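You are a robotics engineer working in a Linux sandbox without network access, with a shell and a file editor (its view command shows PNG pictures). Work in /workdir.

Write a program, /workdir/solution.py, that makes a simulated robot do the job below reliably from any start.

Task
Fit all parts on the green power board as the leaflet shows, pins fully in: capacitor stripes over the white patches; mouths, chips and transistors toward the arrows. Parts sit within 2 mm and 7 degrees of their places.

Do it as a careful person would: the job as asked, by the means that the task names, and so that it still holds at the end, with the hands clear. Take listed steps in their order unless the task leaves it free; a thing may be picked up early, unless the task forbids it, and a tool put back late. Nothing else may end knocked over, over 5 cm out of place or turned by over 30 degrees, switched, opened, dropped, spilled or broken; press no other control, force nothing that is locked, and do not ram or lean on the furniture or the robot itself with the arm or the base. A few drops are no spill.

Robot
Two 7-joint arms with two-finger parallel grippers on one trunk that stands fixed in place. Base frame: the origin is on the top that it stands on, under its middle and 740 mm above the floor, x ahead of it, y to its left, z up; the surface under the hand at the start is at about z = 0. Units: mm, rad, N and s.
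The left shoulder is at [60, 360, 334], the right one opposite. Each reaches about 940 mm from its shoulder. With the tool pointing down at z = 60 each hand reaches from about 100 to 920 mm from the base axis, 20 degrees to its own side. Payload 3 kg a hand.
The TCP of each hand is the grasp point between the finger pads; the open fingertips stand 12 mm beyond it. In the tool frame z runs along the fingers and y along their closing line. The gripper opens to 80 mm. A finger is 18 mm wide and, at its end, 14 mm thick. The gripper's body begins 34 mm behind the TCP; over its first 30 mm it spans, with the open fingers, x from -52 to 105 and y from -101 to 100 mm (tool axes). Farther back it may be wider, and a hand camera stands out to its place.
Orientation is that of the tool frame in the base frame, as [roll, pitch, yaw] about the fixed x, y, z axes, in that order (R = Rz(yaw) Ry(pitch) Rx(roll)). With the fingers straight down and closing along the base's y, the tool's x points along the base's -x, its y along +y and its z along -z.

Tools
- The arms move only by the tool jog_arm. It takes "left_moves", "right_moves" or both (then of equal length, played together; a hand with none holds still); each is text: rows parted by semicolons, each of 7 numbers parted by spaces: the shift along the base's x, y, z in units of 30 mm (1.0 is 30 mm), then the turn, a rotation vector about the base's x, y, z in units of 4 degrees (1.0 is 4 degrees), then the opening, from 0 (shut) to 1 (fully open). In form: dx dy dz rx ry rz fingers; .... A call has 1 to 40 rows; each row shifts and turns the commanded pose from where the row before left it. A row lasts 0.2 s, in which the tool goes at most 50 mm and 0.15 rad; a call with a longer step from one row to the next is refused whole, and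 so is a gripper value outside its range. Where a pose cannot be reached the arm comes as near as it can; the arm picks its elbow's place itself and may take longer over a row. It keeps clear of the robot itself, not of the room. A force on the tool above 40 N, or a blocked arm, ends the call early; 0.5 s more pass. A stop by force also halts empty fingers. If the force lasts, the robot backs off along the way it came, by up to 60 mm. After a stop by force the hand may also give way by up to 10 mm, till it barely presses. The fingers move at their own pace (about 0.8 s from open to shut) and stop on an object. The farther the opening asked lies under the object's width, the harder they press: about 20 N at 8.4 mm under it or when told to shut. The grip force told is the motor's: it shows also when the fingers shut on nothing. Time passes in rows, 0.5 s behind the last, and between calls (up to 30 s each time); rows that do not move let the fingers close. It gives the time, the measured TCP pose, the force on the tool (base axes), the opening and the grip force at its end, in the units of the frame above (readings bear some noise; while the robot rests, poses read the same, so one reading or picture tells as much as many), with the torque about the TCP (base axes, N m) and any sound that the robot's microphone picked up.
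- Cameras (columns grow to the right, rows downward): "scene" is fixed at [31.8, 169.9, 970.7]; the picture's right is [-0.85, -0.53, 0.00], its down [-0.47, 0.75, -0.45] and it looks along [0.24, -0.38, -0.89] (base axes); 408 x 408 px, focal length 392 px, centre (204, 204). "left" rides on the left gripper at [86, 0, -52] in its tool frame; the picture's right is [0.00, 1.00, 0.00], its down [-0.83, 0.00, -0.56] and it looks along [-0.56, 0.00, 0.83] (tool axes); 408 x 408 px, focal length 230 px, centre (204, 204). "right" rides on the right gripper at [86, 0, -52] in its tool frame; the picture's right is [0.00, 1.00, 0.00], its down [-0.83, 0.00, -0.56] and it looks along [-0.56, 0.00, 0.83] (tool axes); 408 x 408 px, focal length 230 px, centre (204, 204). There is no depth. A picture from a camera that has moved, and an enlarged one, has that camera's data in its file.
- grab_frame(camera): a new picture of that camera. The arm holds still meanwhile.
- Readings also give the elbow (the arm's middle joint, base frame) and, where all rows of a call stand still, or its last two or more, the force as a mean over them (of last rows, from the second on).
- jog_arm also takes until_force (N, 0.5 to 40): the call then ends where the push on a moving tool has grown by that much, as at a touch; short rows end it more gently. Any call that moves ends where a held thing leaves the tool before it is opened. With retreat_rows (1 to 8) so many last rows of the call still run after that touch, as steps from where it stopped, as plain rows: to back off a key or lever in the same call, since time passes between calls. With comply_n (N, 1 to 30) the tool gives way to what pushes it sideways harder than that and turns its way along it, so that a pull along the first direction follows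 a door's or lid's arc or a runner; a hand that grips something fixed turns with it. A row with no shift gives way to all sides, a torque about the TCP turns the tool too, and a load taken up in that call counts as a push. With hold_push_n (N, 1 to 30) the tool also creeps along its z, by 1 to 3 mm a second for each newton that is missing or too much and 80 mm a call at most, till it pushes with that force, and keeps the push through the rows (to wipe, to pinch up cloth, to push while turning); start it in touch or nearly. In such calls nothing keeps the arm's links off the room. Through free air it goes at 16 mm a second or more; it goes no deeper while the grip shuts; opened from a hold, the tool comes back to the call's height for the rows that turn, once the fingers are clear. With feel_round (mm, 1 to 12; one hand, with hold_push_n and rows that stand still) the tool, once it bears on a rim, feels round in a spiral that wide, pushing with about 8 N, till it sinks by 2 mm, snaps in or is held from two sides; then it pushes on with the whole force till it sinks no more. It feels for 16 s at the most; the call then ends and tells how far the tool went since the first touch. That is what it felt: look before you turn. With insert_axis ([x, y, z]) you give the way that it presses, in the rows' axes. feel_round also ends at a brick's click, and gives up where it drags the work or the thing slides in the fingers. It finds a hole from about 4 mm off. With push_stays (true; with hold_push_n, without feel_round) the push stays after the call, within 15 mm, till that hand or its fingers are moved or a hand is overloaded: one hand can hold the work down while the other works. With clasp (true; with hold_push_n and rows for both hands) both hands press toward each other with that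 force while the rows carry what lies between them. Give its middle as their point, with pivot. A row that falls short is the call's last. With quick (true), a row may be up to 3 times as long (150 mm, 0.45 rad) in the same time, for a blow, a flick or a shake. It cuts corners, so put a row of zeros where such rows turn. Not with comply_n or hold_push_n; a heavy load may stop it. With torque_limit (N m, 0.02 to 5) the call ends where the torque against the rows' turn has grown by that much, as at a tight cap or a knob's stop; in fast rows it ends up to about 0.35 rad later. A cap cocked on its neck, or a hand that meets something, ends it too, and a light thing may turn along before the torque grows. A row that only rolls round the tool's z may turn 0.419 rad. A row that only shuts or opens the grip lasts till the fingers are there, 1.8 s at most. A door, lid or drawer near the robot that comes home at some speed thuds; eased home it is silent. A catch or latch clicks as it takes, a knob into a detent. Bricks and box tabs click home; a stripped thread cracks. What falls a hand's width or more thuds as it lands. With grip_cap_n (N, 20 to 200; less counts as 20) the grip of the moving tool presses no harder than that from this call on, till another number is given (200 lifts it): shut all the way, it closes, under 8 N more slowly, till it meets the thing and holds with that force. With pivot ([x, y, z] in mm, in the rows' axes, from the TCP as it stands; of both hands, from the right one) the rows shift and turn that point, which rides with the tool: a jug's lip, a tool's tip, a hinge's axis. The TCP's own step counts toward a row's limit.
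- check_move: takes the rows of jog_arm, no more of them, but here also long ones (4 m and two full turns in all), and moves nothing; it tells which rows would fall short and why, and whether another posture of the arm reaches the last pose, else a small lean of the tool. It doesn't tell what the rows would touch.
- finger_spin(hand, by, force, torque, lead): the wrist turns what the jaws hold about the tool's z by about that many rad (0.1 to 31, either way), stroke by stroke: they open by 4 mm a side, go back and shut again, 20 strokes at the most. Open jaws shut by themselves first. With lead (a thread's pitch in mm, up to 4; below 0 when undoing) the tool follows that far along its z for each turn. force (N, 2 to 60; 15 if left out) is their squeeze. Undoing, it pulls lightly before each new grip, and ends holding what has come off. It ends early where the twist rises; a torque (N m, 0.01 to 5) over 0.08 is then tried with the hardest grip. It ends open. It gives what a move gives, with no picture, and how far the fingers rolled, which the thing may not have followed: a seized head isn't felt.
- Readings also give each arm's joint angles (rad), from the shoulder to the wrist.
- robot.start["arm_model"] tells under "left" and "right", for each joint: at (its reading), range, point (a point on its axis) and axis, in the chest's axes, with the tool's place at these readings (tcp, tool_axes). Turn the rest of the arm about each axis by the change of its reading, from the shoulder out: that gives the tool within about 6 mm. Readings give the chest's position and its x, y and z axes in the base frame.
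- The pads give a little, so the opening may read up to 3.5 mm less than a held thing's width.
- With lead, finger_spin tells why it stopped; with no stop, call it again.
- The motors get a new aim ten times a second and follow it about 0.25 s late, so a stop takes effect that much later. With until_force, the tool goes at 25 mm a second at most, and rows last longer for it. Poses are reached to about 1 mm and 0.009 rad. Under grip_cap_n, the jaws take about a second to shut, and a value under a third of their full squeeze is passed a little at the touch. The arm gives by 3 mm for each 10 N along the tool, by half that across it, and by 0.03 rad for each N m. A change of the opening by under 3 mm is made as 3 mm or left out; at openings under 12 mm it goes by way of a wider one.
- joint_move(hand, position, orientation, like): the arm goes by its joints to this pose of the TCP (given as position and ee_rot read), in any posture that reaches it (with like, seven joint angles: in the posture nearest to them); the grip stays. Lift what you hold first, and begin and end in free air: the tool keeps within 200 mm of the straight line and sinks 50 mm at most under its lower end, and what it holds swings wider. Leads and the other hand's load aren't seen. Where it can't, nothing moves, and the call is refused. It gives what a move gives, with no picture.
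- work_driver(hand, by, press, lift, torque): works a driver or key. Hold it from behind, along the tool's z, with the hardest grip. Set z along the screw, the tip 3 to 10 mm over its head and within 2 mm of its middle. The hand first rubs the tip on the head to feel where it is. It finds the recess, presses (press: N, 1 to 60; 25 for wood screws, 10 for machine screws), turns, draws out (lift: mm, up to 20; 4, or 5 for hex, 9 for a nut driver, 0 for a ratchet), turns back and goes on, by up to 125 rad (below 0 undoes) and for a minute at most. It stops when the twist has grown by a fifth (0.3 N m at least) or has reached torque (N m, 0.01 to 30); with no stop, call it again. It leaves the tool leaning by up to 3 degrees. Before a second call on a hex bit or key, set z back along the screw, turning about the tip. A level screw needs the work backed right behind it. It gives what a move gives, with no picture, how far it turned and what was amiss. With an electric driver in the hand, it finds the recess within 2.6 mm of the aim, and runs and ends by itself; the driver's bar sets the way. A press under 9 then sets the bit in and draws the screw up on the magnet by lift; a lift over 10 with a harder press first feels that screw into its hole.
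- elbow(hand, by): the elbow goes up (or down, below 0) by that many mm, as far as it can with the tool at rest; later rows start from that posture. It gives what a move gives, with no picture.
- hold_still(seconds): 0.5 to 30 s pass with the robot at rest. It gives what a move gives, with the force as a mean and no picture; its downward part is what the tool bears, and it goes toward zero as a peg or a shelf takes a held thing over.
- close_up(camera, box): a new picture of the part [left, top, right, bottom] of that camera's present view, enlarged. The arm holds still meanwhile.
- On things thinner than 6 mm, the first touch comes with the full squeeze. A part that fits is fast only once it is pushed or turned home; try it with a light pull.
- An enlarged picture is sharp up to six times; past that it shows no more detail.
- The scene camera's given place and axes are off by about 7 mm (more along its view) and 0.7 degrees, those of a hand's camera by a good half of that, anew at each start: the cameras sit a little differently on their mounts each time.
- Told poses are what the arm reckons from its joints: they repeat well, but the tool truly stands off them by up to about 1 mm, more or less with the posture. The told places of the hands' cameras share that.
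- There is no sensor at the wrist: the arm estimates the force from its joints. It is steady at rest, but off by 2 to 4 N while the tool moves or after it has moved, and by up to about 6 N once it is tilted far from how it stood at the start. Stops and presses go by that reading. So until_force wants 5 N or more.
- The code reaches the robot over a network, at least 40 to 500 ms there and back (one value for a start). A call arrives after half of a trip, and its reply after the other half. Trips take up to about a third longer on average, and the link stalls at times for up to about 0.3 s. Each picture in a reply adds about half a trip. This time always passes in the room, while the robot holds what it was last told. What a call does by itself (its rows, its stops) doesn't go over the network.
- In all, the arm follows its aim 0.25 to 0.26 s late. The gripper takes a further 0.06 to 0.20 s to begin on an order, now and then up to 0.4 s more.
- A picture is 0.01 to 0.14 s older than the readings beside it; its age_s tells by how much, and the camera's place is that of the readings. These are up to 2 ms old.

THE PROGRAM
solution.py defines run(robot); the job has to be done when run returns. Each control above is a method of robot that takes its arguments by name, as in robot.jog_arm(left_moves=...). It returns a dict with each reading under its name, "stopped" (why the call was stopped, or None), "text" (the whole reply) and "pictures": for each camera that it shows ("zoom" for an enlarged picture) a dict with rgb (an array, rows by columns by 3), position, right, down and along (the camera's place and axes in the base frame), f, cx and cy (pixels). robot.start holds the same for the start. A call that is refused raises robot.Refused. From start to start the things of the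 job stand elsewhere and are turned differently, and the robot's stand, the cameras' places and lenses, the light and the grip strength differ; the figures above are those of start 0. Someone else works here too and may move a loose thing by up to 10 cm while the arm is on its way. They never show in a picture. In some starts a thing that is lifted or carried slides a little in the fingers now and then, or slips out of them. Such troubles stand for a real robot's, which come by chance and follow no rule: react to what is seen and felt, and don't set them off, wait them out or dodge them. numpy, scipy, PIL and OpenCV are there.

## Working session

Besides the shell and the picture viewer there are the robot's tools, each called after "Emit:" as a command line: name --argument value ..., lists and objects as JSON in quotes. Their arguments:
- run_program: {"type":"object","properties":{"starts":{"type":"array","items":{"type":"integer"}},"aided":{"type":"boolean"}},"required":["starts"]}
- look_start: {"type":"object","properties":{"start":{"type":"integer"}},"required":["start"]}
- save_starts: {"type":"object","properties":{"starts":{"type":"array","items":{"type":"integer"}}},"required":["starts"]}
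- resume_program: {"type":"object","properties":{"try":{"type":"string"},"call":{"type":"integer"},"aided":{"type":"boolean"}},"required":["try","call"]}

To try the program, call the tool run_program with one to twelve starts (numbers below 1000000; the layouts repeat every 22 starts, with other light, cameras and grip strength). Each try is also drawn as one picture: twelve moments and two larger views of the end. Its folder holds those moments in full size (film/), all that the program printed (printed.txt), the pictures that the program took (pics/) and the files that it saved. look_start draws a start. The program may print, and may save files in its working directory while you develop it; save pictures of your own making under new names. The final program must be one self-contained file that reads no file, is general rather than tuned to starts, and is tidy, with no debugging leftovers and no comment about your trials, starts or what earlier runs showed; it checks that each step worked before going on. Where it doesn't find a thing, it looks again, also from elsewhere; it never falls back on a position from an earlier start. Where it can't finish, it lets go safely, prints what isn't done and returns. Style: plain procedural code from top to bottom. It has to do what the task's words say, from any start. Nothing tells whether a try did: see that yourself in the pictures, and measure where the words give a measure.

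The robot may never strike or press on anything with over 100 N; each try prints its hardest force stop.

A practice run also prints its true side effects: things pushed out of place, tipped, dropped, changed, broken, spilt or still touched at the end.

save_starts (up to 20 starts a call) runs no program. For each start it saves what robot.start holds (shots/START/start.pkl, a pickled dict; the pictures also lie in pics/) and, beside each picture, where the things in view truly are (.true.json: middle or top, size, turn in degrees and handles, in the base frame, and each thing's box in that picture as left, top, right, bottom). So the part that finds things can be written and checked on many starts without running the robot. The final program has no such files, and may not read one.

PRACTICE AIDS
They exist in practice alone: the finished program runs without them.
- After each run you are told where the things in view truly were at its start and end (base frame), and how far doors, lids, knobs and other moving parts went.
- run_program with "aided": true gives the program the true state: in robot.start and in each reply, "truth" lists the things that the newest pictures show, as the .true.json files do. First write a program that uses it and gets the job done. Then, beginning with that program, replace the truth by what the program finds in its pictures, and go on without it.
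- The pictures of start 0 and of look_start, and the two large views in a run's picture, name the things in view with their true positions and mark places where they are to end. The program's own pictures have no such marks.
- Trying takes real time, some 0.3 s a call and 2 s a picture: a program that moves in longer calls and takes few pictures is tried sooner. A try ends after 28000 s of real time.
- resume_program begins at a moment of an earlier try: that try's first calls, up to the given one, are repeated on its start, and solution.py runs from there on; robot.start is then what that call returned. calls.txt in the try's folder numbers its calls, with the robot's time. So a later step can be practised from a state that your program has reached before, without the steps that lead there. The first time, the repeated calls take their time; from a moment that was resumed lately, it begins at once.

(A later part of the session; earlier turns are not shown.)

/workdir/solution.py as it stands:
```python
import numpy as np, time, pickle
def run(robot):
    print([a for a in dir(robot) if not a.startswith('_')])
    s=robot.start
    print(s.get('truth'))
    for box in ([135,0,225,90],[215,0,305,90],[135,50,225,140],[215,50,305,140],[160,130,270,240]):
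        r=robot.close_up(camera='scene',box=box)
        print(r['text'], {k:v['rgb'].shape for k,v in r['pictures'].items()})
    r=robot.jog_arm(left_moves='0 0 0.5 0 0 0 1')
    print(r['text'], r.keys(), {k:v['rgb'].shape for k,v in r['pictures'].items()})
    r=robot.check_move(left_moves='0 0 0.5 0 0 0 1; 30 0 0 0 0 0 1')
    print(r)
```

Emit:
run_program --starts '[21]' --aided true

```text
start 21: the program ran to its end; ended at 2 s after 7 calls; force stops 0; side effects: none; picture: runs/004_start21/film.png
truly, at the start (base frame, mm): fuse holder middle [475.0, -284.0, 6.0], turned 162.0 degrees; yellow film capacitor middle [451.0, 16.0, 6.0], turned -149.0 degrees; yellow film capacitor middle [336.0, 357.0, 7.0], turned -152.0 degrees; blue relay middle [404.0, 84.0, 13.0], turned -127.0 degrees; green terminal middle [405.0, 9.0, 7.0], turned -106.0 degrees; orange terminal middle [134.0, -61.0, 7.0], turned 55.0 degrees; drum inductor middle [448.0, -167.0, 9.0], turned -110.0 degrees; drum inductor middle [449.0, -131.0, 9.0], turned -89.0 degrees; small capacitor middle [368.0, -51.0, 8.0], turned 134.0 degrees; small capacitor middle [312.0, 443.0, 8.0], turned -56.0 degrees; small capacitor middle [482.0, 242.0, 8.0], turned -30.0 degrees; small capacitor middle [71.0, 148.0, 8.0], turned 169.0 degrees; ring choke middle [105.0, 58.0, 17.0], turned 87.0 degrees; large transformer middle [455.0, -46.0, 18.0], turned 53.0 degrees; red control card middle [394.0, -453.0, 4.0], turned -114.0 degrees; large capacitor middle [-30.0, 126.0, 13.0], turned 98.0 degrees
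truly, at the end (base frame, mm): fuse holder middle [475.0, -284.0, 6.0], turned 162.0 degrees; yellow film capacitor middle [451.0, 16.0, 6.0], turned -149.0 degrees; yellow film capacitor middle [336.0, 357.0, 7.0], turned -152.0 degrees; blue relay middle [404.0, 84.0, 13.0], turned -127.0 degrees; green terminal middle [405.0, 9.0, 7.0], turned -106.0 degrees; orange terminal middle [134.0, -61.0, 7.0], turned 55.0 degrees; drum inductor middle [448.0, -167.0, 9.0], turned -110.0 degrees; drum inductor middle [449.0, -131.0, 9.0], turned -89.0 degrees; small capacitor middle [368.0, -51.0, 8.0], turned 134.0 degrees; small capacitor middle [312.0, 443.0, 8.0], turned -56.0 degrees; small capacitor middle [482.0, 242.0, 8.0], turned -30.0 degrees; small capacitor middle [71.0, 148.0, 8.0], turned 169.0 degrees; ring choke middle [105.0, 58.0, 17.0], turned 87.0 degrees; large transformer middle [455.0, -46.0, 18.0], turned 53.0 degrees; red control card middle [394.0, -453.0, 4.0], turned -114.0 degrees; large capacitor middle [-30.0, 126.0, 13.0], turned 98.0 degrees
 mm and 0.0 rad; no clear posture reaches the last pose from here)', 'left hand would fall short': 'row 2 (row 2: the arm is stretched; short by 779.0 mm and 0.0 rad; no clear posture reaches the last pose from here)', 'truth': [{'name': 'fuse holder', 'centre': [475.0, -284.0, 6.0], 'size': [32.0, 12.0, 22.0], 'yaw': 162.0, 'tilt': 90, 'foot_top_z': [0.0, 12.0]}, {'name': 'yellow film capacitor', 'centre': [451.0, 16.0, 6.0], 'size': [26.0, 11.0, 24.0], 'yaw': -149.0, 'tilt': 90, 'foot_top_z': [0.0, 11.0]}, {'name': 'yellow film capacitor', 'centre': [336.0, 357.0, 7.0], 'size': [26.0, 11.0, 24.0], 'yaw': -152.0, 'tilt': 98, 'foot_top_z': [0.0, 14.0]}, {'name': 'blue relay', 'centre': [404.0, 84.0, 13.0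], 'size': [29.0, 13.0, 26.0], 'yaw': -127.0, 'tilt': 0, 'foot_top_z': [0.0, 26.0]}, {'name': 'green terminal', 'centre': [405.0, 9.0, 7.0], 'size': [24.0, 13.0, 24.0], 'yaw': -106.0, 'tilt': 90, 'foot_top_z': [0.0, 13.0]}, {'name': 'orange terminal', 'centre': [134.0, -61.0, 7.0], 'size': [16.0, 13.0, 24.0], 'yaw': 55.0, 'tilt': 90, 'foot_top_z': [0.0, 13.0]}, {'name': 'drum inductor', 'centre': [448.0, -167.0, 9.0], 'size': [18.0, 18.0, 26.0], 'yaw': -110.0, 'tilt': 90, 'foot_top_z': [0.0, 18.0]}, {'name': 'drum inductor', 'centre': [449.0, -131.0, 9.0], 'size': [18.0, 18.0, 26.0], 'yaw': -89.0, 'tilt': 90, 'foot_top_z': [0.0, 18.0]}, {'name': 'small capacitor', 'centre': [368.0, -51.0, 8.0], 'size': [16.0, 16.0, 30.0], 'yaw': 134.0, 'tilt': 90, 'foot_top_z': [0.0, 16.0]}, {'name': 'small capacitor', 'centre': [312.0, 443.0, 8.0], 'size': [16.0, 16.0, 30.0], 'yaw': -56.0, 'tilt': 90, 'foot_top_z': [0.0, 16.0]}, {'name': 'small capacitor', 'centre': [482.0, 242.0, 8.0], 'size': [16.0, 16.0, 30.0], 'yaw': -30.0, 'tilt': 90, 'foot_top_z': [0.0, 16.0]}, {'name': 'small capacitor', 'centre': [71.0, 148.0, 8.0], 'size': [16.0, 16.0, 30.0], 'yaw': 169.0, 'tilt': 90, 'foot_top_z': [0.0, 16.0]}, {'name': 'ring choke', 'centre': [105.0, 58.0, 17.0], 'size': [28.0, 18.0, 33.0], 'yaw': 87.0, 'tilt': 0, 'foot_top_z': [0.0, 33.0]}, {'name': 'large transformer', 'centre': [455.0, -46.0, 18.0], 'size': [36.0, 34.0, 35.0], 'yaw': 53.0, 'tilt': 0, 'foot_top_z': [0.0, 35.0]}, {'name': 'red control card', 'centre': [394.0, -453.0, 4.0], 'size': [38.0, 10.0, 38.0], 'yaw': -114.0, 'tilt': 97, 'foot_top_z': [-3.0, 11.0]}, {'name': 'large capacitor', 'centre': [-30.0, 126.0, 13.0], 'size': [25.0, 25.0, 40.0], 'yaw': 98.0, 'tilt': 90, 'foot_top_z': [0.0, 25.0]}], 'pictures': {}}
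```

```bash
cd /workdir/runs/004_start21; ls -R . | head -50; cut -c1-600 printed.txt | head -70; cat calls.txt; python3 -c "
import cv2,numpy as np,glob
f=sorted(glob.glob('pics/*zoom*.png')); print(f)
ims=[cv2.imread(x) for x in f]; print([i.shape for i in ims])
cv2.imwrite('/workdir/v/a.png',np.vstack([np.hstack(ims[:2]),np.hstack(ims[2:4])]))
"
```

```text
.:
calls.txt
film
film.png
pics
printed.txt
solution.py

./film:
00_0s.png
01_0s.png
02_0s.png
03_0s.png
04_0s.png
05_0s.png
06_2s.png
07_2s.png
08_2s.png
09_2s.png
10_2s.png
11_2s.png

./pics:
000_left.json
000_left.png
000_right.json
000_right.png
000_scene.json
000_scene.png
001_zoom.json
001_zoom.png
002_zoom.json
002_zoom.png
003_zoom.json
003_zoom.png
004_zoom.json
004_zoom.png
005_zoom.json
005_zoom.png
['Refused', 'start']
[{'name': 'fuse holder', 'centre': [475.0, -284.0, 6.0], 'size': [32.0, 12.0, 22.0], 'yaw': 162.0, 'tilt': 90, 'foot_top_z': [0.0, 12.0]}, {'name': 'yellow film capacitor', 'centre': [451.0, 16.0, 6.0], 'size': [26.0, 11.0, 24.0], 'yaw': -149.0, 'tilt': 90, 'foot_top_z': [0.0, 11.0]}, {'name': 'yellow film capacitor', 'centre': [336.0, 357.0, 7.0], 'size': [26.0, 11.0, 24.0], 'yaw': -152.0, 'tilt': 98, 'foot_top_z': [0.0, 14.0]}, {'name': 'blue relay', 'centre': [404.0, 84.0, 13.0], 'size': [29.0, 13.0, 26.0], 'yaw': -127.0, 'tilt': 0, 'foot_top_z': [0.0, 26.0]}, {'name': 'green terminal', 'ce
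4.53 times; it has an f, cx and cy of its own {'zoom': (408, 408, 3)}
4.53 times; it has an f, cx and cy of its own {'zoom': (408, 408, 3)}
4.53 times; it has an f, cx and cy of its own {'zoom': (408, 408, 3)}
4.53 times; it has an f, cx and cy of its own {'zoom': (408, 408, 3)}
3.71 times; it has an f, cx and cy of its own {'zoom': (408, 408, 3)}
t: 2.1
left_position: [659.9, 117.7, 366.6]
left_ee_rot: [3.142, 0.0, 3.142]
left_wrist_force: [1.3, -1.6, -0.1]
left_moment: [0.13, 0.14, 0.07]
left_finger_gap: 80.0
left_grip_force: 0.1
left_joint angles: [0.265, 0.288, 0.138, 1.6, -0.04, 1.257, 0.41]
left_elbow: [219.1, 304.9, 614.1]
right_position: [419.9, -395.9, 308.7]
right_ee_rot: [3.141, 0.0, -3.141]
right_wrist_force: [0.1, 0.0, 0.0]
right_moment: [0.01, 0.01, 0.0]
right_finger_gap: 80.0
right_grip_force: 0.0
right_joint angles: [-0.115, -0.557, 0.016, 2.676, 0.01, 1.023, -0.108]
right_elbow: [-36.0, -347.9, 646.0]
left joints allow a turn about the tool's z of: [4.189, -1.745]
chest position: [-0.0, -0.0, 334.1]
chest axes: [[1.0, 0.0, 0.0], [0.0, 1.0, 0.0], [0.0, 0.0, 1.0]] dict_keys(['stopped', 'text', 't', 'left_position', 'left_ee_rot', 'left_wrist_force', 'left_moment', 'left_finger_gap', 'left_grip_force', 'left_joint angles', 'left_elbow', 'right_position', 'right_ee_rot', 'right_wrist_force', 'right_moment', 'right_finger_gap', 'right_grip_force', 'right_joint angles', 'right_elbow', "left joints allow a turn about the tool's z of", 'chest position', 'chest axes', 'truth', 'pictures']) {}
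{'stopped': None, 'text': 'left hand would fall short: row 2 (row 2: the arm is stretched; short by 779.0 mm and 0.0 rad; no clear posture reaches the last pose from here)', 'left hand would fall short': 'row 2 (row 2: the arm is stretched; short by 779.0 mm and 0.0 rad; no clear posture reaches the last pose from here)', 'truth': [{'name': 'fuse holder', 'centre': [475.0, -284.0, 6.0], 'size': [32.0, 12.0, 22.0], 'yaw': 162.0, 'tilt': 90, 'foot_top_z': [0.0, 12.0]}, {'name': 'yellow film capacitor', 'centre': [451.0, 16.0, 6.0], 'size': [26.0, 11.0, 24.0], 'yaw': -149.0, 'tilt': 90, 'foot_top
1 0.1 s close_up
2 0.3 s close_up
3 0.6 s close_up
4 0.9 s close_up
5 1.2 s close_up
6 2.1 s jog_arm
7 2.3 s check_move
['pics/001_zoom.png', 'pics/002_zoom.png', 'pics/003_zoom.png', 'pics/004_zoom.png', 'pics/005_zoom.png']
[(408, 408, 3), (408, 408, 3), (408, 408, 3), (408, 408, 3), (408, 408, 3)]
```

View /workdir/v/a.png

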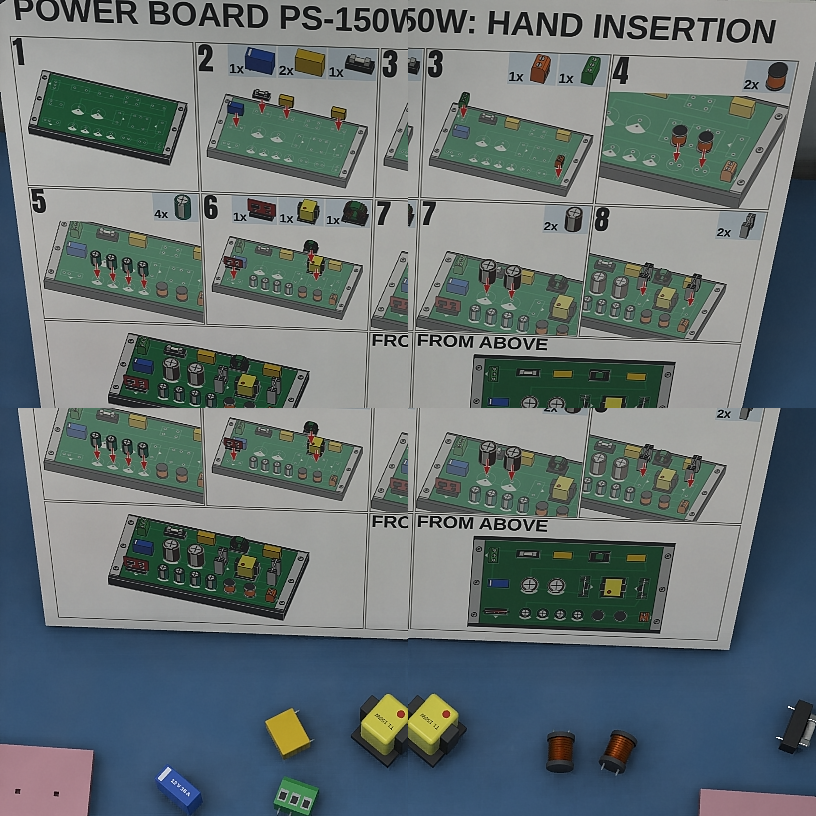

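```bash
cd /workdir; mkdir -p dev; cat > dev/base0.py <<'E'
import numpy as np, time, pickle, cv2
from scipy.spatial.transform import Rotation as Rot
np.set_printoptions(precision=2,suppress=True,linewidth=150)
S={}
def rv(v): return Rot.from_rotvec(v).as_matrix()
def Rz(a): return rv([0,0,np.radians(a)])
def Ry(a): return rv([0,np.radians(a),0])
def Rx(a): return rv([np.radians(a),0,0])
DOWN=np.diag([-1.,1,-1])
def call(name,**k):
    r=getattr(S['robot'],name)(**k)
    if 'left_position' in r: S['r']=r
    if 'truth' in r: S['truth']=r['truth']
    return r
def pose(h):
    r=S['r']; return np.array(r[h+'_position'],float),Rot.from_euler('xyz',r[h+'_ee_rot']).as_matrix()
def rows(h,p,R,g,step=45,astep=.14):
    p0,R0=pose(h); d=np.array(p,float)-p0; w=Rot.from_matrix(R@R0.T).as_rotvec()
    n=int(max(1,np.ceil(np.linalg.norm(d)/step),np.ceil(np.linalg.norm(w)/astep)))
    row=' '.join('%.4f'%x for x in [*(d/n/30),*(np.degrees(w)/n/4),g])
    return [row]*n
def go(h,p,R=None,g=None,step=45,astep=.14,**k):
    if R is None: R=pose(h)[1]
    if g is None: g=S.get('g'+h,1)
    S['g'+h]=g
    rs=rows(h,p,R,g,step,astep)
    for i in range(0,len(rs),40):
        r=call('jog_arm',**{h+'_moves':';'.join(rs[i:i+40])},**k)
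        if r['stopped']: print('STOP',r['stopped']); break
    p1,R1=pose(h)
    e=np.linalg.norm(p1-p); a=np.degrees(Rot.from_matrix(R@R1.T).magnitude())
    if e>1 or a>.7: print('short',h,p1-p,round(a,1))
    return r
def jm(h,p,R,**k):
    try: return call('joint_move',hand=h,position=[float(x) for x in p],orientation=[float(x) for x in Rot.from_matrix(R).as_euler('xyz')],**k)
    except S['robot'].Refused as e: print('refused',e)
CAMP=np.array([86.,0,-52]); CAMA=np.array([-.5619,0,.8272])
def campose(target,dist,az,el):
    # camera looks at target from elevation el, heading az
    R=Rz(az)@Ry(-(90-el)+34.19)@DOWN
    return np.array(target,float)-R@CAMA*dist-R@CAMP,R
def snap(c): return call('grab_frame',camera=c)['pictures'][c]
def zoom(c,box): return call('close_up',camera=c,box=[float(x) for x in box])['pictures']['zoom']
def proj(pic,P):
    d=np.asarray(P,float)-pic['position']; z=d@pic['along']
    return np.stack([pic['cx']+pic['f']*(d@pic['right'])/z,pic['cy']+pic['f']*(d@pic['down'])/z],-1)
def back(pic,uv,z):
    uv=np.asarray(uv,float)
    d=np.array(pic['along'])+(uv[...,:1]-pic['cx'])/pic['f']*np.array(pic['right'])+(uv[...,1:]-pic['cy'])/pic['f']*np.array(pic['down'])
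    return pic['position']+d*((z-pic['position'][2])/d[...,2:])
def init(robot):
    S.clear(); S['robot']=robot; S['r']=robot.start; S['truth']=robot.start.get('truth')
E
cat > /tmp/q.py <<'E'
exec(open('/workdir/dev/base0.py').read())
d=pickle.load(open('/workdir/shots/21/start.pkl','rb')); p=d['pictures']['scene']
print(p['position'])
for n,uv,z in [('board',[[167,155],[262,160],[261,208],[165,202]],20),('leaf',[[143,99],[287,103]],0),('pole',[[189,310]],0),('foam',[[88,121],[155,125],[150,209],[79,205]],8)]:
    print(n,back(p,uv,z))
E
python3 /tmp/q.py
```

```text
[  59.8  -47.7 1127.7]
board [[ 352.78   82.2    20.  ]
 [ 360.17 -189.08   20.  ]
 [ 222.1  -194.63   20.  ]
 [ 217.19   74.96   20.  ]]
leaf [[ 522.6   171.74    0.  ]
 [ 544.87 -255.02    0.  ]]
pole [[-73.52 -17.19   0.  ]]
foam [[439.02 323.47   8.  ]
 [442.82 127.04   8.  ]
 [195.51 116.69   8.  ]
 [190.55 318.39   8.  ]]
```

```bash
cd /workdir; cat > dev/e1.py <<'E'
def run(robot):
    init(robot)
    go('left',[450,300,400])
    # board from above
    p,R=campose([288,-57,20],200,0,90); go('right',p+[0,0,100],R); go('right',p,R); print(pose('right'))
    snap('right')
    for x in (40,150,260):
        for y in (110,200): zoom('right',[x,y,x+110,y+110])
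    # leaflet
    p,R=campose([570,-130,50],220,0,50); go('right',p+[0,0,100],R); go('right',p,R)
    snap('right'); zoom('right',[120,120,288,288])
    # gripper from the other hand
    go('right',[350,-200,300],DOWN)
    go('left',[350,150,250],DOWN)
    p,R=campose([350,150,290],350,90,10); go('right',p,R); print(pose('right'))
    snap('right'); zoom('right',[120,120,288,288])
    go('left',[350,150,250],Rz(-90)@DOWN,g=.3); zoom('right',[120,120,288,288])
    zoom('left',[136,240,272,376])
E
cat dev/base0.py dev/e1.py > solution.py
```

```text
(no output)
```

Emit:
run_program --starts '[21]'

```text
start 21: the program ran to its end; ended at 22 s after 22 calls; force stops 0; side effects: none; picture: runs/005_start21/film.png
truly, at the start (base frame, mm): fuse holder middle [475.0, -284.0, 6.0], turned 162.0 degrees; yellow film capacitor middle [451.0, 16.0, 6.0], turned -149.0 degrees; yellow film capacitor middle [336.0, 357.0, 7.0], turned -152.0 degrees; blue relay middle [404.0, 84.0, 13.0], turned -127.0 degrees; green terminal middle [405.0, 9.0, 7.0], turned -106.0 degrees; orange terminal middle [134.0, -61.0, 7.0], turned 55.0 degrees; drum inductor middle [448.0, -167.0, 9.0], turned -110.0 degrees; drum inductor middle [449.0, -131.0, 9.0], turned -89.0 degrees; small capacitor middle [368.0, -51.0, 8.0], turned 134.0 degrees; small capacitor middle [312.0, 443.0, 8.0], turned -56.0 degrees; small capacitor middle [482.0, 242.0, 8.0], turned -30.0 degrees; small capacitor middle [71.0, 148.0, 8.0], turned 169.0 degrees; ring choke middle [105.0, 58.0, 17.0], turned 87.0 degrees; large transformer middle [455.0, -46.0, 18.0], turned 53.0 degrees; red control card middle [394.0, -453.0, 4.0], turned -114.0 degrees; large capacitor middle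 [-30.0, 126.0, 13.0], turned 98.0 degrees
truly, at the end (base frame, mm): yellow film capacitor middle [451.0, 16.0, 6.0], turned -149.0 degrees; yellow film capacitor middle [336.0, 357.0, 7.0], turned -152.0 degrees; blue relay middle [404.0, 84.0, 13.0], turned -127.0 degrees; green terminal middle [405.0, 9.0, 7.0], turned -106.0 degrees; orange terminal middle [134.0, -61.0, 7.0], turned 55.0 degrees; drum inductor middle [449.0, -131.0, 9.0], turned -89.0 degrees; small capacitor middle [368.0, -51.0, 8.0], turned 134.0 degrees; small capacitor middle [312.0, 443.0, 8.0], turned -56.0 degrees; small capacitor middle [482.0, 242.0, 8.0], turned -30.0 degrees; small capacitor middle [71.0, 148.0, 8.0], turned 169.0 degrees; ring choke middle [105.0, 58.0, 17.0], turned 87.0 degrees; large transformer middle [455.0, -46.0, 18.0], turned 53.0 degrees; red control card middle [394.0, -453.0, 4.0], turned -114.0 degrees; large capacitor middle [-30.0, 126.0, 13.0], turned 98.0 degrees; large capacitor middle [153.0, -263.0, 13.0], turned -133.0 degrees; heat sink middle [137.0, 126.0, 7.0], turned -176.0 degrees
(array([329.6, -57.3, 128.3]), array([[-0.83,  0.01, -0.56],
       [ 0.  ,  1.  ,  0.  ],
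       [ 0.56,  0.  , -0.83]]))
(array([349.4, -97.8, 375.8]), array([[-0.  , -1.  , -0.  ],
       [-0.7 , -0.  ,  0.72],
       [-0.72,  0.  , -0.7 ]]))
```

```bash
cd /workdir; cat > dev/mont.py <<'E'
import cv2,numpy as np,glob,sys
def mont(ims,cols,out,size=None):
    if size: ims=[cv2.resize(i,(size,size),interpolation=cv2.INTER_AREA if i.shape[0]>size else cv2.INTER_CUBIC) for i in ims]
    ims=list(ims)
    while len(ims)%cols: ims.append(ims[0]*0)
    cv2.imwrite(out,np.vstack([np.hstack(ims[i:i+cols]) for i in range(0,len(ims),cols)]))
if __name__=='__main__':
    # mont.py run cols size first last
    run=glob.glob(f'/workdir/runs/{sys.argv[1]}*')[0]; cols=int(sys.argv[2]); size=int(sys.argv[3])
    f=sorted(glob.glob(run+'/pics/*.png'),key=lambda x:int(x.split('/')[-1].split('_')[0])); f=[x for x in f if '/000_' not in x]
    if len(sys.argv)>4:
        idx=[]
        for a in sys.argv[4].split(','):
            a=a.split('-'); idx+=range(int(a[0]),int(a[-1])+1)
        f=[x for x in f if int(x.split('/')[-1].split('_')[0]) in idx]
    ims=[]
    for x in f:
        im=cv2.resize(cv2.imread(x),(size,size),interpolation=cv2.INTER_AREA if size<408 else cv2.INTER_CUBIC); cv2.putText(im,x.split('/')[-1][:-4],(3,12),0,.4,(0,255,255),1); ims.append(im)
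    mont(ims,cols,'/workdir/v/a.png'); print(len(f))
E
ls runs/005*/pics | grep png | tr '\n' ' '; cat runs/005*/calls.txt | tr '\n' ';'; python3 dev/mont.py 005 4 408
```

```text
000_left.png 000_right.png 000_scene.png 005_right.png 006_zoom.png 007_zoom.png 008_zoom.png 009_zoom.png 010_zoom.png 011_zoom.png 015_right.png 016_zoom.png 021_right.png 022_zoom.png 024_zoom.png 025_zoom.png 1 2.0 s jog_arm;2 4.4 s jog_arm;3 5.7 s jog_arm;4 5.9 s grab_frame;5 6.1 s close_up;6 6.4 s close_up;7 6.6 s close_up;8 6.9 s close_up;9 7.1 s close_up;10 7.4 s close_up;11 9.5 s jog_arm;12 10.7 s jog_arm;13 10.9 s grab_frame;14 11.2 s close_up;15 13.0 s jog_arm;16 14.8 s jog_arm;17 18.3 s jog_arm;18 18.4 s grab_frame;19 18.7 s close_up;20 21.8 s jog_arm;21 22.0 s close_up;22 22.2 s close_up;13
```

View /workdir/v/a.png

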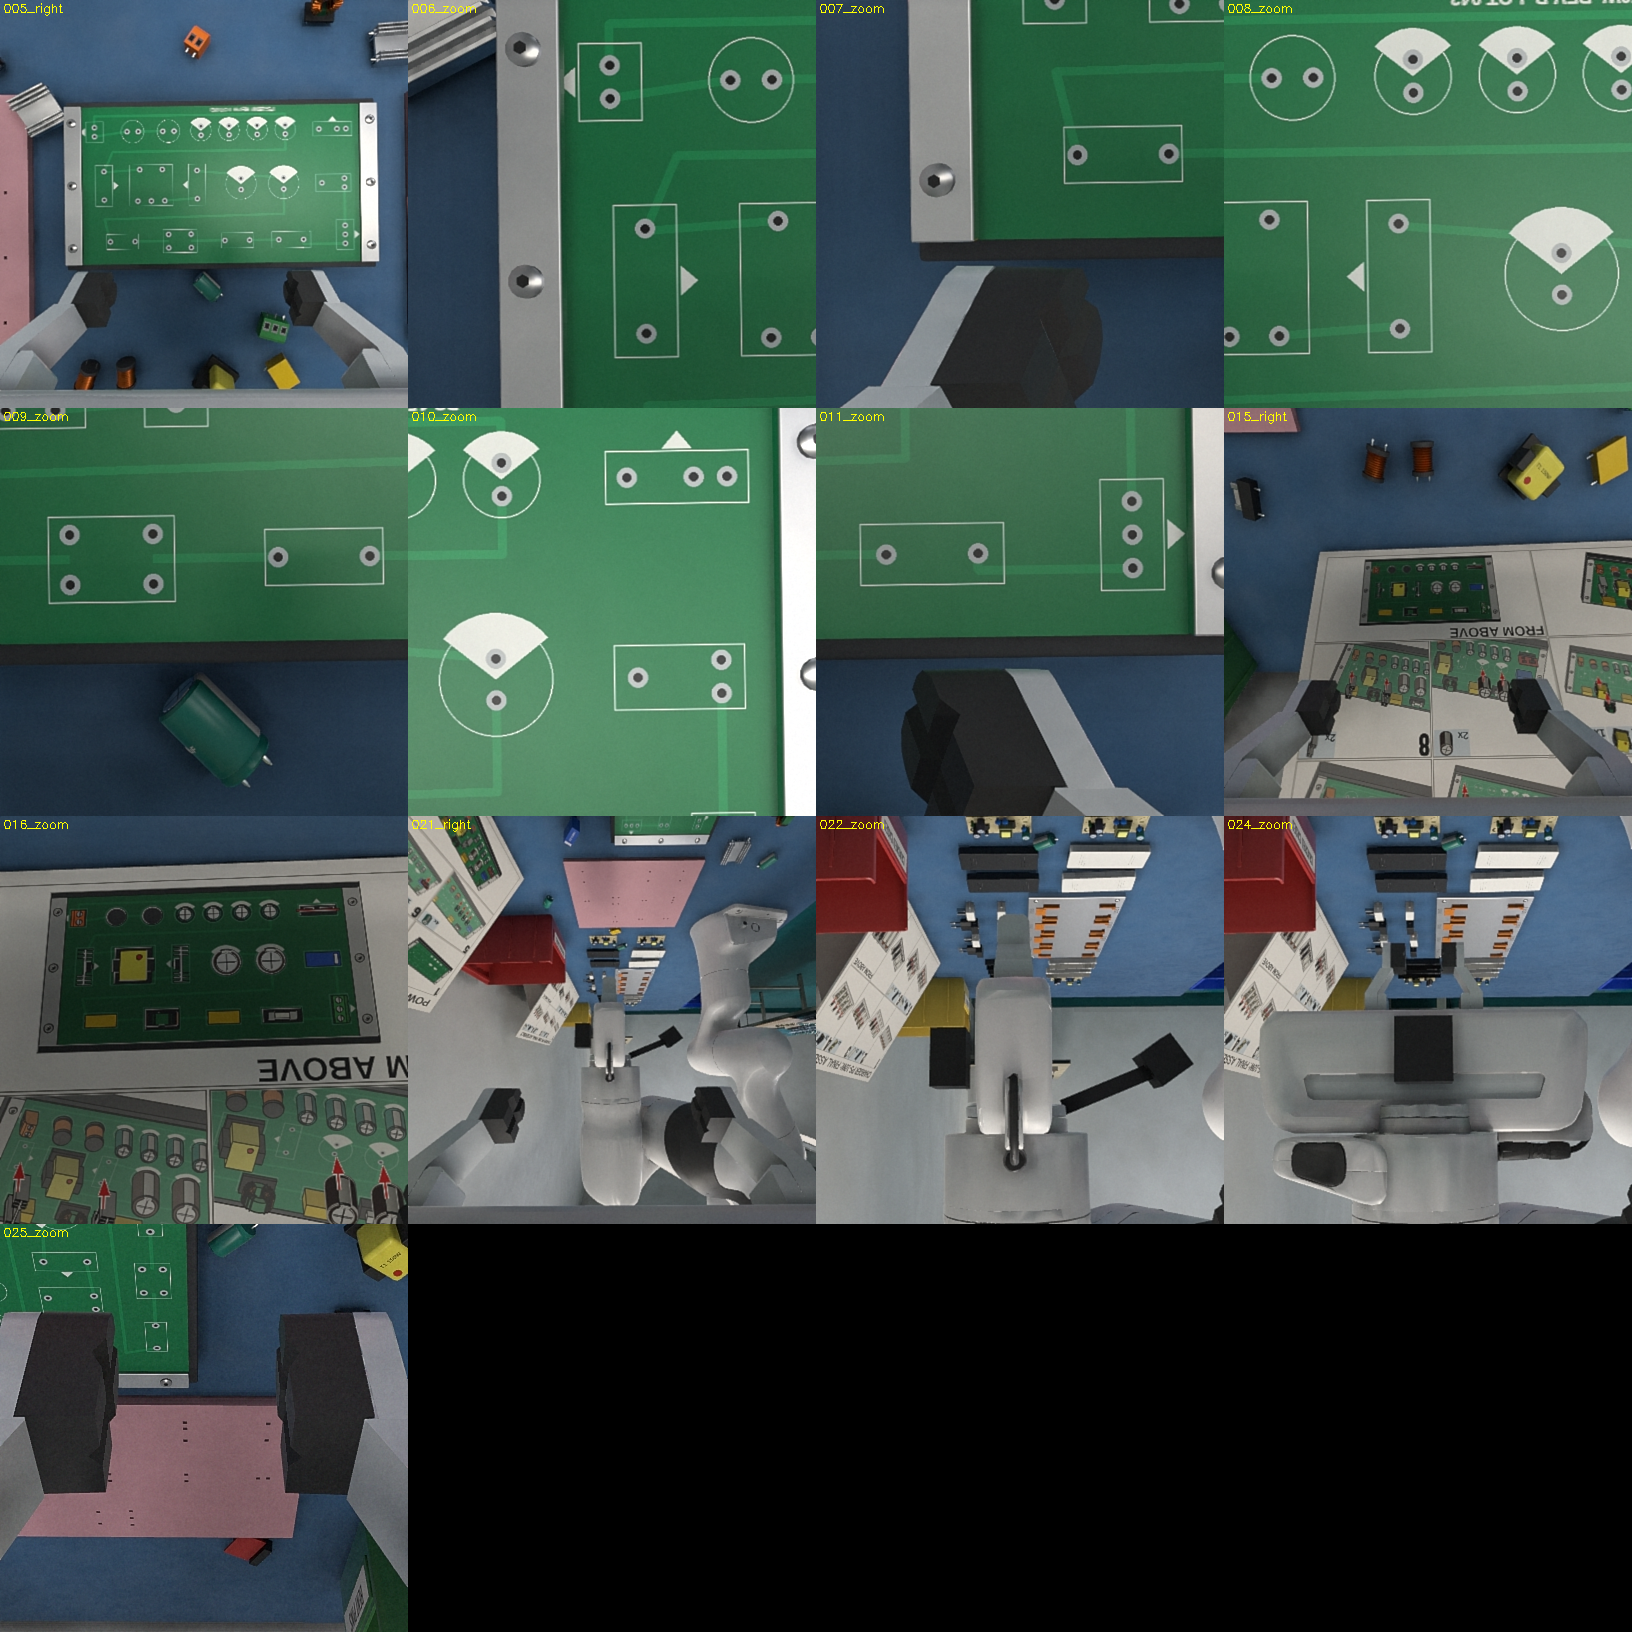

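```bash
cd /workdir; cat > dev/e1.py <<'E'
def frame(z,x):
    z=np.array(z,float); z/=np.linalg.norm(z); x=np.array(x,float); x-=z*(x@z); x/=np.linalg.norm(x)
    return np.stack([x,np.cross(z,x),z],1)
def chk(h,p,R,g):
    return call('check_move',**{h+'_moves':';'.join(rows(h,p,R,g,step=10))})['text']
def run(robot):
    init(robot)
    C=np.array([380,0,280.])
    RA=frame([0,-1,-1],[0,1,-1])
    go('left',C+[0,100,100],DOWN); go('left',C,RA,g=.2); print(S['r']['left_joint angles'])
    u=np.array([0,-1,1])/2**.5
    for roll in (0,45,90,-45,-90):
        RB=frame(-u,[-1,0,0])@Rz(roll)
        go('right',C+u*110,RB,g=.4)
        print(roll,S['r']['right_joint angles'])
        for d in (50,40,30,20,10,0):
            print('  ',d,chk('right',C+u*d,RB,.4)[:200])
    RB=frame(-u,[-1,0,0]); go('right',C+u*110,RB); go('right',C+u*30,RB,step=10,until_force=8); print(S['r']['text'][:100]); snap('right'); snap('left')
    go('right',C+u*15,RB,step=3,until_force=8); print((pose('right')[0]-C)@u); snap('scene')
    go('right',C+u*110,RB)
    go('left',[400,350,350],DOWN,g=1)
    S['gright']=1
    for az,el,dist in ((0,90,170),(0,56,170),(60,60,170),(-60,60,170),(0,70,110)):
        p,R=campose([288,-57,20],dist,az,el); go('right',p,R); snap('right'); zoom('right',[102,102,306,306])
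E
cat dev/base0.py dev/e1.py > solution.py
```

```text
(no output)
```

Emit:
run_program --starts '[21]'

```text
start 21: the program ran to its end; ended at 52 s after 60 calls; force stops 0; side effects: none; picture: runs/006_start21/film.png
truly, at the start (base frame, mm): fuse holder middle [475.0, -284.0, 6.0], turned 162.0 degrees; yellow film capacitor middle [451.0, 16.0, 6.0], turned -149.0 degrees; yellow film capacitor middle [336.0, 357.0, 7.0], turned -152.0 degrees; blue relay middle [404.0, 84.0, 13.0], turned -127.0 degrees; green terminal middle [405.0, 9.0, 7.0], turned -106.0 degrees; orange terminal middle [134.0, -61.0, 7.0], turned 55.0 degrees; drum inductor middle [448.0, -167.0, 9.0], turned -110.0 degrees; drum inductor middle [449.0, -131.0, 9.0], turned -89.0 degrees; small capacitor middle [368.0, -51.0, 8.0], turned 134.0 degrees; small capacitor middle [312.0, 443.0, 8.0], turned -56.0 degrees; small capacitor middle [482.0, 242.0, 8.0], turned -30.0 degrees; small capacitor middle [71.0, 148.0, 8.0], turned 169.0 degrees; ring choke middle [105.0, 58.0, 17.0], turned 87.0 degrees; large transformer middle [455.0, -46.0, 18.0], turned 53.0 degrees; red control card middle [394.0, -453.0, 4.0], turned -114.0 degrees; large capacitor middle [-30.0, 126.0, 13.0], turned 98.0 degrees
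truly, at the end (base frame, mm): fuse holder middle [475.0, -284.0, 6.0], turned 162.0 degrees; yellow film capacitor middle [451.0, 16.0, 6.0], turned -149.0 degrees; yellow film capacitor middle [336.0, 357.0, 7.0], turned -152.0 degrees; blue relay middle [404.0, 84.0, 13.0], turned -127.0 degrees; green terminal middle [405.0, 9.0, 7.0], turned -106.0 degrees; orange terminal middle [134.0, -61.0, 7.0], turned 55.0 degrees; drum inductor middle [448.0, -167.0, 9.0], turned -110.0 degrees; drum inductor middle [449.0, -131.0, 9.0], turned -89.0 degrees; small capacitor middle [368.0, -51.0, 8.0], turned 134.0 degrees; small capacitor middle [312.0, 443.0, 8.0], turned -56.0 degrees; small capacitor middle [482.0, 242.0, 8.0], turned -30.0 degrees; small capacitor middle [71.0, 148.0, 8.0], turned 169.0 degrees; ring choke middle [105.0, 58.0, 17.0], turned 87.0 degrees; large transformer middle [455.0, -46.0, 18.0], turned 53.0 degrees; red control card middle [394.0, -453.0, 4.0], turned -114.0 degrees; large capacitor middle [-30.0, 126.0, 13.0], turned 98.0 degrees
[1.361, -0.297, -0.559, 2.628, 1.143, 0.41, -1.798]
0 [0.456, -0.555, 0.084, 2.684, 1.023, 0.846, -0.115]
   50 every row is in reach
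   40 every row is in reach
   30 every row is in reach
   20 every row is in reach
   10 every row is in reach
   0 every row is in reach
45 [0.365, -0.56, 0.161, 2.684, 1.077, 0.88, 0.642]
   50 every row is in reach
   40 every row is in reach
   30 every row is in reach
   20 every row is in reach
   10 every row is in reach
   0 every row is in reach
90 [0.279, -0.564, 0.232, 2.674, 1.101, 0.925, 1.4]
   50 every row is in reach
   40 every row is in reach
   30 every row is in reach
   20 every row is in reach
   10 every row is in reach
   0 every row is in reach
-45 [0.56, -0.557, -0.01, 2.693, 0.981, 0.803, -0.881]
   50 every row is in reach
   40 every row is in reach
   30 every row is in reach
   20 every row is in reach
   10 every row is in reach
   0 every row is in reach
-90 [0.672, -0.559, -0.11, 2.698, 0.929, 0.759, -1.632]
   50 every row is in reach
   40 every row is in reach
   30 every row is in reach
   20 every row is in reach
   10 every row is in reach
   0 every row is in reach
t: 29.5
left_position: [380.8, 0.0, 279.9]
left_ee_rot: [3.136, 0.78, 1.566]
left_wrist_force: [0.9,
short right [-0.1  -0.99  1.49] 0.4
16.758430714121193
short right [-0.3  -0.02 -1.78] 0.4
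short left [-0.4  1.6 -0.2] 0.5
short right [0.43 1.   0.94] 0.4
short right [-0.69 -1.08 -0.98] 0.5
short right [-0.49  0.28  0.92] 0.4
```

```bash
cd /workdir; python3 dev/mont.py 006 5 326
```

```text
13
```

View /workdir/v/a.png

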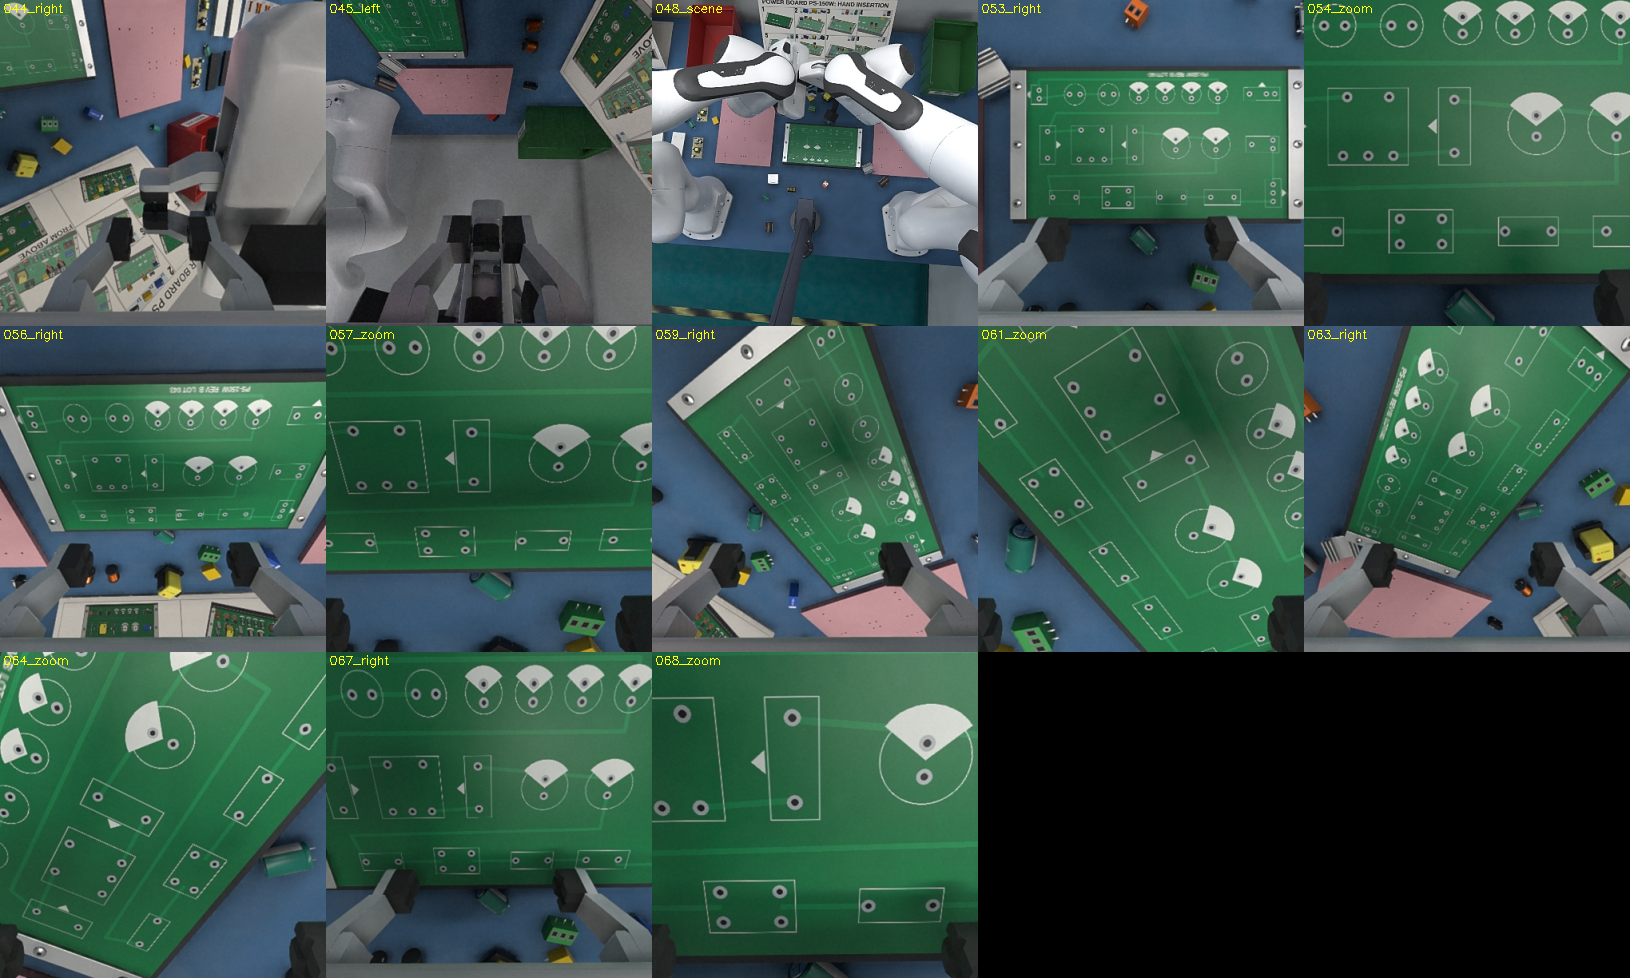

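```bash
cd /workdir; cat > dev/off.py <<'E'
import json,glob
def load(run,n):
    f=glob.glob(f'/workdir/runs/{run}*/pics/{int(n):03d}_*.png')[0]
    d=json.load(open(f[:-4]+'.json')); d={k:np.array(v) if isinstance(v,list) else v for k,v in d.items()}
    d['rgb']=cv2.imread(f)[...,::-1].copy(); d['file']=f; return d
def show(im,n='a'): cv2.imwrite(f'/workdir/v/{n}.png',np.clip(im,0,255).astype(np.uint8)[...,::-1] if im.ndim==3 else np.clip(im,0,255).astype(np.uint8))
def mont(ims,cols,n='a'):
    ims=list(ims)
    while len(ims)%cols: ims.append(ims[0]*0)
    show(np.vstack([np.hstack(ims[i:i+cols]) for i in range(0,len(ims),cols)]),n)
E
cat > /tmp/q.py <<'E'
exec(open('/workdir/dev/base0.py').read());exec(open('/workdir/dev/off.py').read())
from scipy.optimize import least_squares
from scipy import ndimage as ndi
def rect(pic,z,s=4):
    x,y=np.meshgrid(np.arange(200,380,1/s),np.arange(-210,100,1/s),indexing='ij')
    uv=proj(pic,np.stack([x,y,x*0+z],-1)).astype(np.float32)-.5
    return cv2.remap(pic['rgb'],uv[...,0],uv[...,1],cv2.INTER_CUBIC)
def pads(pic,z,s=4):
    im=rect(pic,z,s)[...,0].astype(np.float32)
    a=np.arange(-14,15)/s; r=np.hypot(a[:,None],a); T=cv2.GaussianBlur(((r>1.1)&(r<2.3)).astype(np.float32),(0,0),1.2)
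    m=cv2.matchTemplate(im,T,cv2.TM_CCOEFF_NORMED); m2=cv2.matchTemplate(im,T,cv2.TM_CCOEFF)
    pk=np.argwhere((m==ndi.maximum_filter(m,15))&(m>.6)&(m2>2500)); out=[]
    for i,j in pk:
        if 0<i<m.shape[0]-1 and 0<j<m.shape[1]-1:
            di=.5*(m[i-1,j]-m[i+1,j])/(m[i-1,j]-2*m[i,j]+m[i+1,j]); dj=.5*(m[i,j-1]-m[i,j+1])/(m[i,j-1]-2*m[i,j]+m[i,j+1])
            out.append([200+(i+14+di)/s,-210+(j+14+dj)/s,z])
    return np.array(out)
P=[load('005',n) for n in (5,6,7,8,9,10,11)]+[load('006',n) for n in (53,54,56,57,59,61,63,64,67,68)]
print(P[1]['f'],P[1]['cx'],P[1]['cy'],P[0]['f'])
z=24
D=[pads(p,z) for p in P]; print([len(d) for d in D])
for k in (0,7,9,11,13): print(k,D[k][np.argmin(np.linalg.norm(D[k][:,:2]-[290,-34],axis=1))])
pickle.dump((P,D),open('/tmp/pd.pkl','wb'))
mont([cv2.resize(rect(P[k],z),None,fx=.5,fy=.5) for k in (7,9,11,13)],2)
E
python3 /tmp/q.py
```

```text
852.3 608.3 348.7 229.8
[46, 9, 3, 12, 6, 10, 6, 48, 26, 46, 25, 46, 26, 42, 26, 31, 13]
0 [276.32 -25.83  24.  ]
7 [276.37 -26.03  24.  ]
9 [275.64 -26.17  24.  ]
11 [277.28 -25.82  24.  ]
13 [274.18 -24.51  24.  ]
```

```bash
cd /workdir; cat > /tmp/q2.py <<'E'
exec(open('/workdir/dev/base0.py').read());exec(open('/workdir/dev/off.py').read())
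from scipy.optimize import least_squares
P,D=pickle.load(open('/tmp/pd.pkl','rb'))
H=D[7][:,:2].copy(); n=len(H)
obs=[]
for k,(p,d) in enumerate(zip(P,D)):
    for q in d:
        e=np.linalg.norm(H-q[:2],axis=1); i=e.argmin()
        if e[i]<3.7: obs.append((k,i,*proj(p,q)))
obs=np.array(obs); K=obs[:,0].astype(int); I=obs[:,1].astype(int)
C=np.array([p['position'] for p in P]); R=np.array([[p['right'],p['down'],p['along']] for p in P]); F=np.array([p['f'] for p in P]); CC=np.array([[p['cx'],p['cy']] for p in P])
grp=np.array([0]*7+[1,1,2,2,3,3,4,4,5,5])
def res(x,free):
    h=np.c_[x[:2*n].reshape(-1,2),np.full(n,x[2*n])]; c=x[2*n+1:2*n+9]; pe=x[2*n+9:].reshape(-1,6)
    q=np.einsum('nij,nj->ni',R[K],h[I]-C[K]); q=(q-c[:3])@rv(c[3:6]/100)
    q=q-pe[grp[K],:3]+np.cross(pe[grp[K],3:]/100,q)
    u=q[:,:2]/q[:,2:]; u=u*(1+c[6]/100+c[7]/100*(u**2).sum(1,keepdims=True))
    e=(u-(obs[:,2:]-CC[K])/F[K,None])*q[:,2:]
    return np.r_[e.ravel(),c[:3]*.01,c[3:6]*.1,c[6:]*.05,pe[:,:3].ravel()*free,pe[:,3:].ravel()*free*5]
for free in (100,.2):
    x0=np.r_[H.ravel(),24,np.zeros(8+36)]
    s=least_squares(res,x0,args=(free,),loss='soft_l1',f_scale=.2); x=s.x
    e=s.fun[:2*len(obs)].reshape(-1,2)
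    print('z',x[2*n],'cam',x[2*n+1:2*n+9],'med',np.median(np.abs(e)),np.percentile(np.abs(e),95)); print(x[2*n+9:].reshape(-1,6))
h=x[:2*n].reshape(-1,2)
row=h[(h[:,0]>325)&(h[:,0]<340)]
best=min(np.arange(-3,3,.01),key=lambda a:-np.exp(-(np.subtract.outer(*[(h@Rz(a)[:2,:2])[:,0]]*2)/.4)**2).sum())
g=h@Rz(best)[:2,:2]; print(best); g=np.c_[-g[:,1],g[:,0]]; c=(g.max(0)+g.min(0))/2; print(c); g-=c
g=g[np.lexsort((g[:,1],g[:,0].round(),np.round(g[:,1]/46)))]
print(' '.join('(%.2f,%.2f)'%tuple(a) for a in g))
E
python3 /tmp/q2.py
```

```text
z 22.780244367424988 cam [ 2.61  0.26 -6.96  0.25 -0.4   1.08  0.35  0.35] med 0.07421934225083601 0.22155620687392547
[[ 0. -0. -0. -0. -0. -0.]
 [-0.  0.  0.  0.  0.  0.]
 [-0. -0. -0. -0. -0.  0.]
 [-0.  0.  0.  0.  0.  0.]
 [-0.  0.  0.  0.  0. -0.]
 [ 0.  0.  0.  0. -0. -0.]]
z 22.895259759378003 cam [ 2.44  0.62 -5.18  0.32 -0.25  0.75  0.04 -0.08] med 0.02133922227251478 0.08736486183106137
[[ 0.05 -0.02  0.34  0.    0.01  0.01]
 [-0.06 -0.06  0.26  0.03 -0.01  0.03]
 [-0.07 -0.13 -0.13  0.   -0.05 -0.04]
 [-0.24  0.11 -0.09 -0.    0.09  0.07]
 [ 0.15  0.1   0.07 -0.07 -0.01 -0.07]
 [ 0.17 -0.   -0.49  0.02 -0.02 -0.01]]
0.0399999999999352
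[ 37.2  265.97]
(-107.38,-42.34) (-99.47,-42.36) (-95.56,-50.41) (-83.62,-42.35) (-53.85,-38.36) (-32.82,-60.71) (-29.07,-38.35) (-19.49,-60.68) (-10.59,-60.63) (-4.30,-38.36) (9.35,-60.57) (20.49,-38.36) (44.29,-42.33) (54.22,-42.31) (76.01,-42.33) (85.95,-42.35) (114.76,-46.32) (114.74,-38.37) (-105.41,1.36) (-105.37,9.15) (-85.56,5.24) (-51.84,10.21) (-14.19,10.22) (24.46,-7.24) (24.46,17.77) (33.83,5.25) (53.22,19.12) (55.19,-8.59) (65.09,19.13) (75.04,-8.61) (77.00,19.15) (97.40,5.22) (106.77,-7.25) (106.77,17.78) (-114.76,50.83) (-105.37,42.90) (-105.37,50.80) (-105.36,58.79) (-68.67,54.79) (-46.88,54.80) (-21.15,54.78) (0.70,54.79) (30.40,48.90) (30.41,60.70) (50.23,48.91) (50.24,60.71) (79.93,54.81) (101.78,54.81)
```

```bash
cd /workdir; cat > dev/e1.py <<'E'
def run(robot):
    init(robot)
    go('left',[350,450,400],DOWN)
    parts=[(394,-453,4),(475,-284,6),(448,-167,9),(455,-46,18),(451,16,6),(405,9,7),(404,84,13),(368,-51,8),(137,126,7),(105,58,17),(134,-61,7),(153,-263,13),(175,-205,15)]
    for c in parts:
        c=np.array(c,float)
        views=((0,90),(0,45),(75,45),(-75,45)) if c[0]>300 else ((0,90),(90,50),(150,50),(30,65))
        if c[1]<-190 and c[0]<300: views=((0,90),(-90,60),(170,50),(130,50))
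        for az,el in views:
            p,R=campose(c,170,az,el)
            t=call('check_move',right_moves=';'.join(rows('right',p,R,1)))['text']
            if 'every' not in t: print(c,az,el,t[:90]); continue
            go('right',p,R); pic=dict(position=pose('right')[0]+pose('right')[1]@CAMP)
            zoom('right',[166,166,238,238])
        go('right',[max(c[0],300),c[1],200],DOWN)
E
sed -i 's/if e>1 or a>.7/if e>3 or a>1.5/' dev/base0.py; cat dev/base0.py dev/e1.py > solution.py
```

```text
(no output)
```

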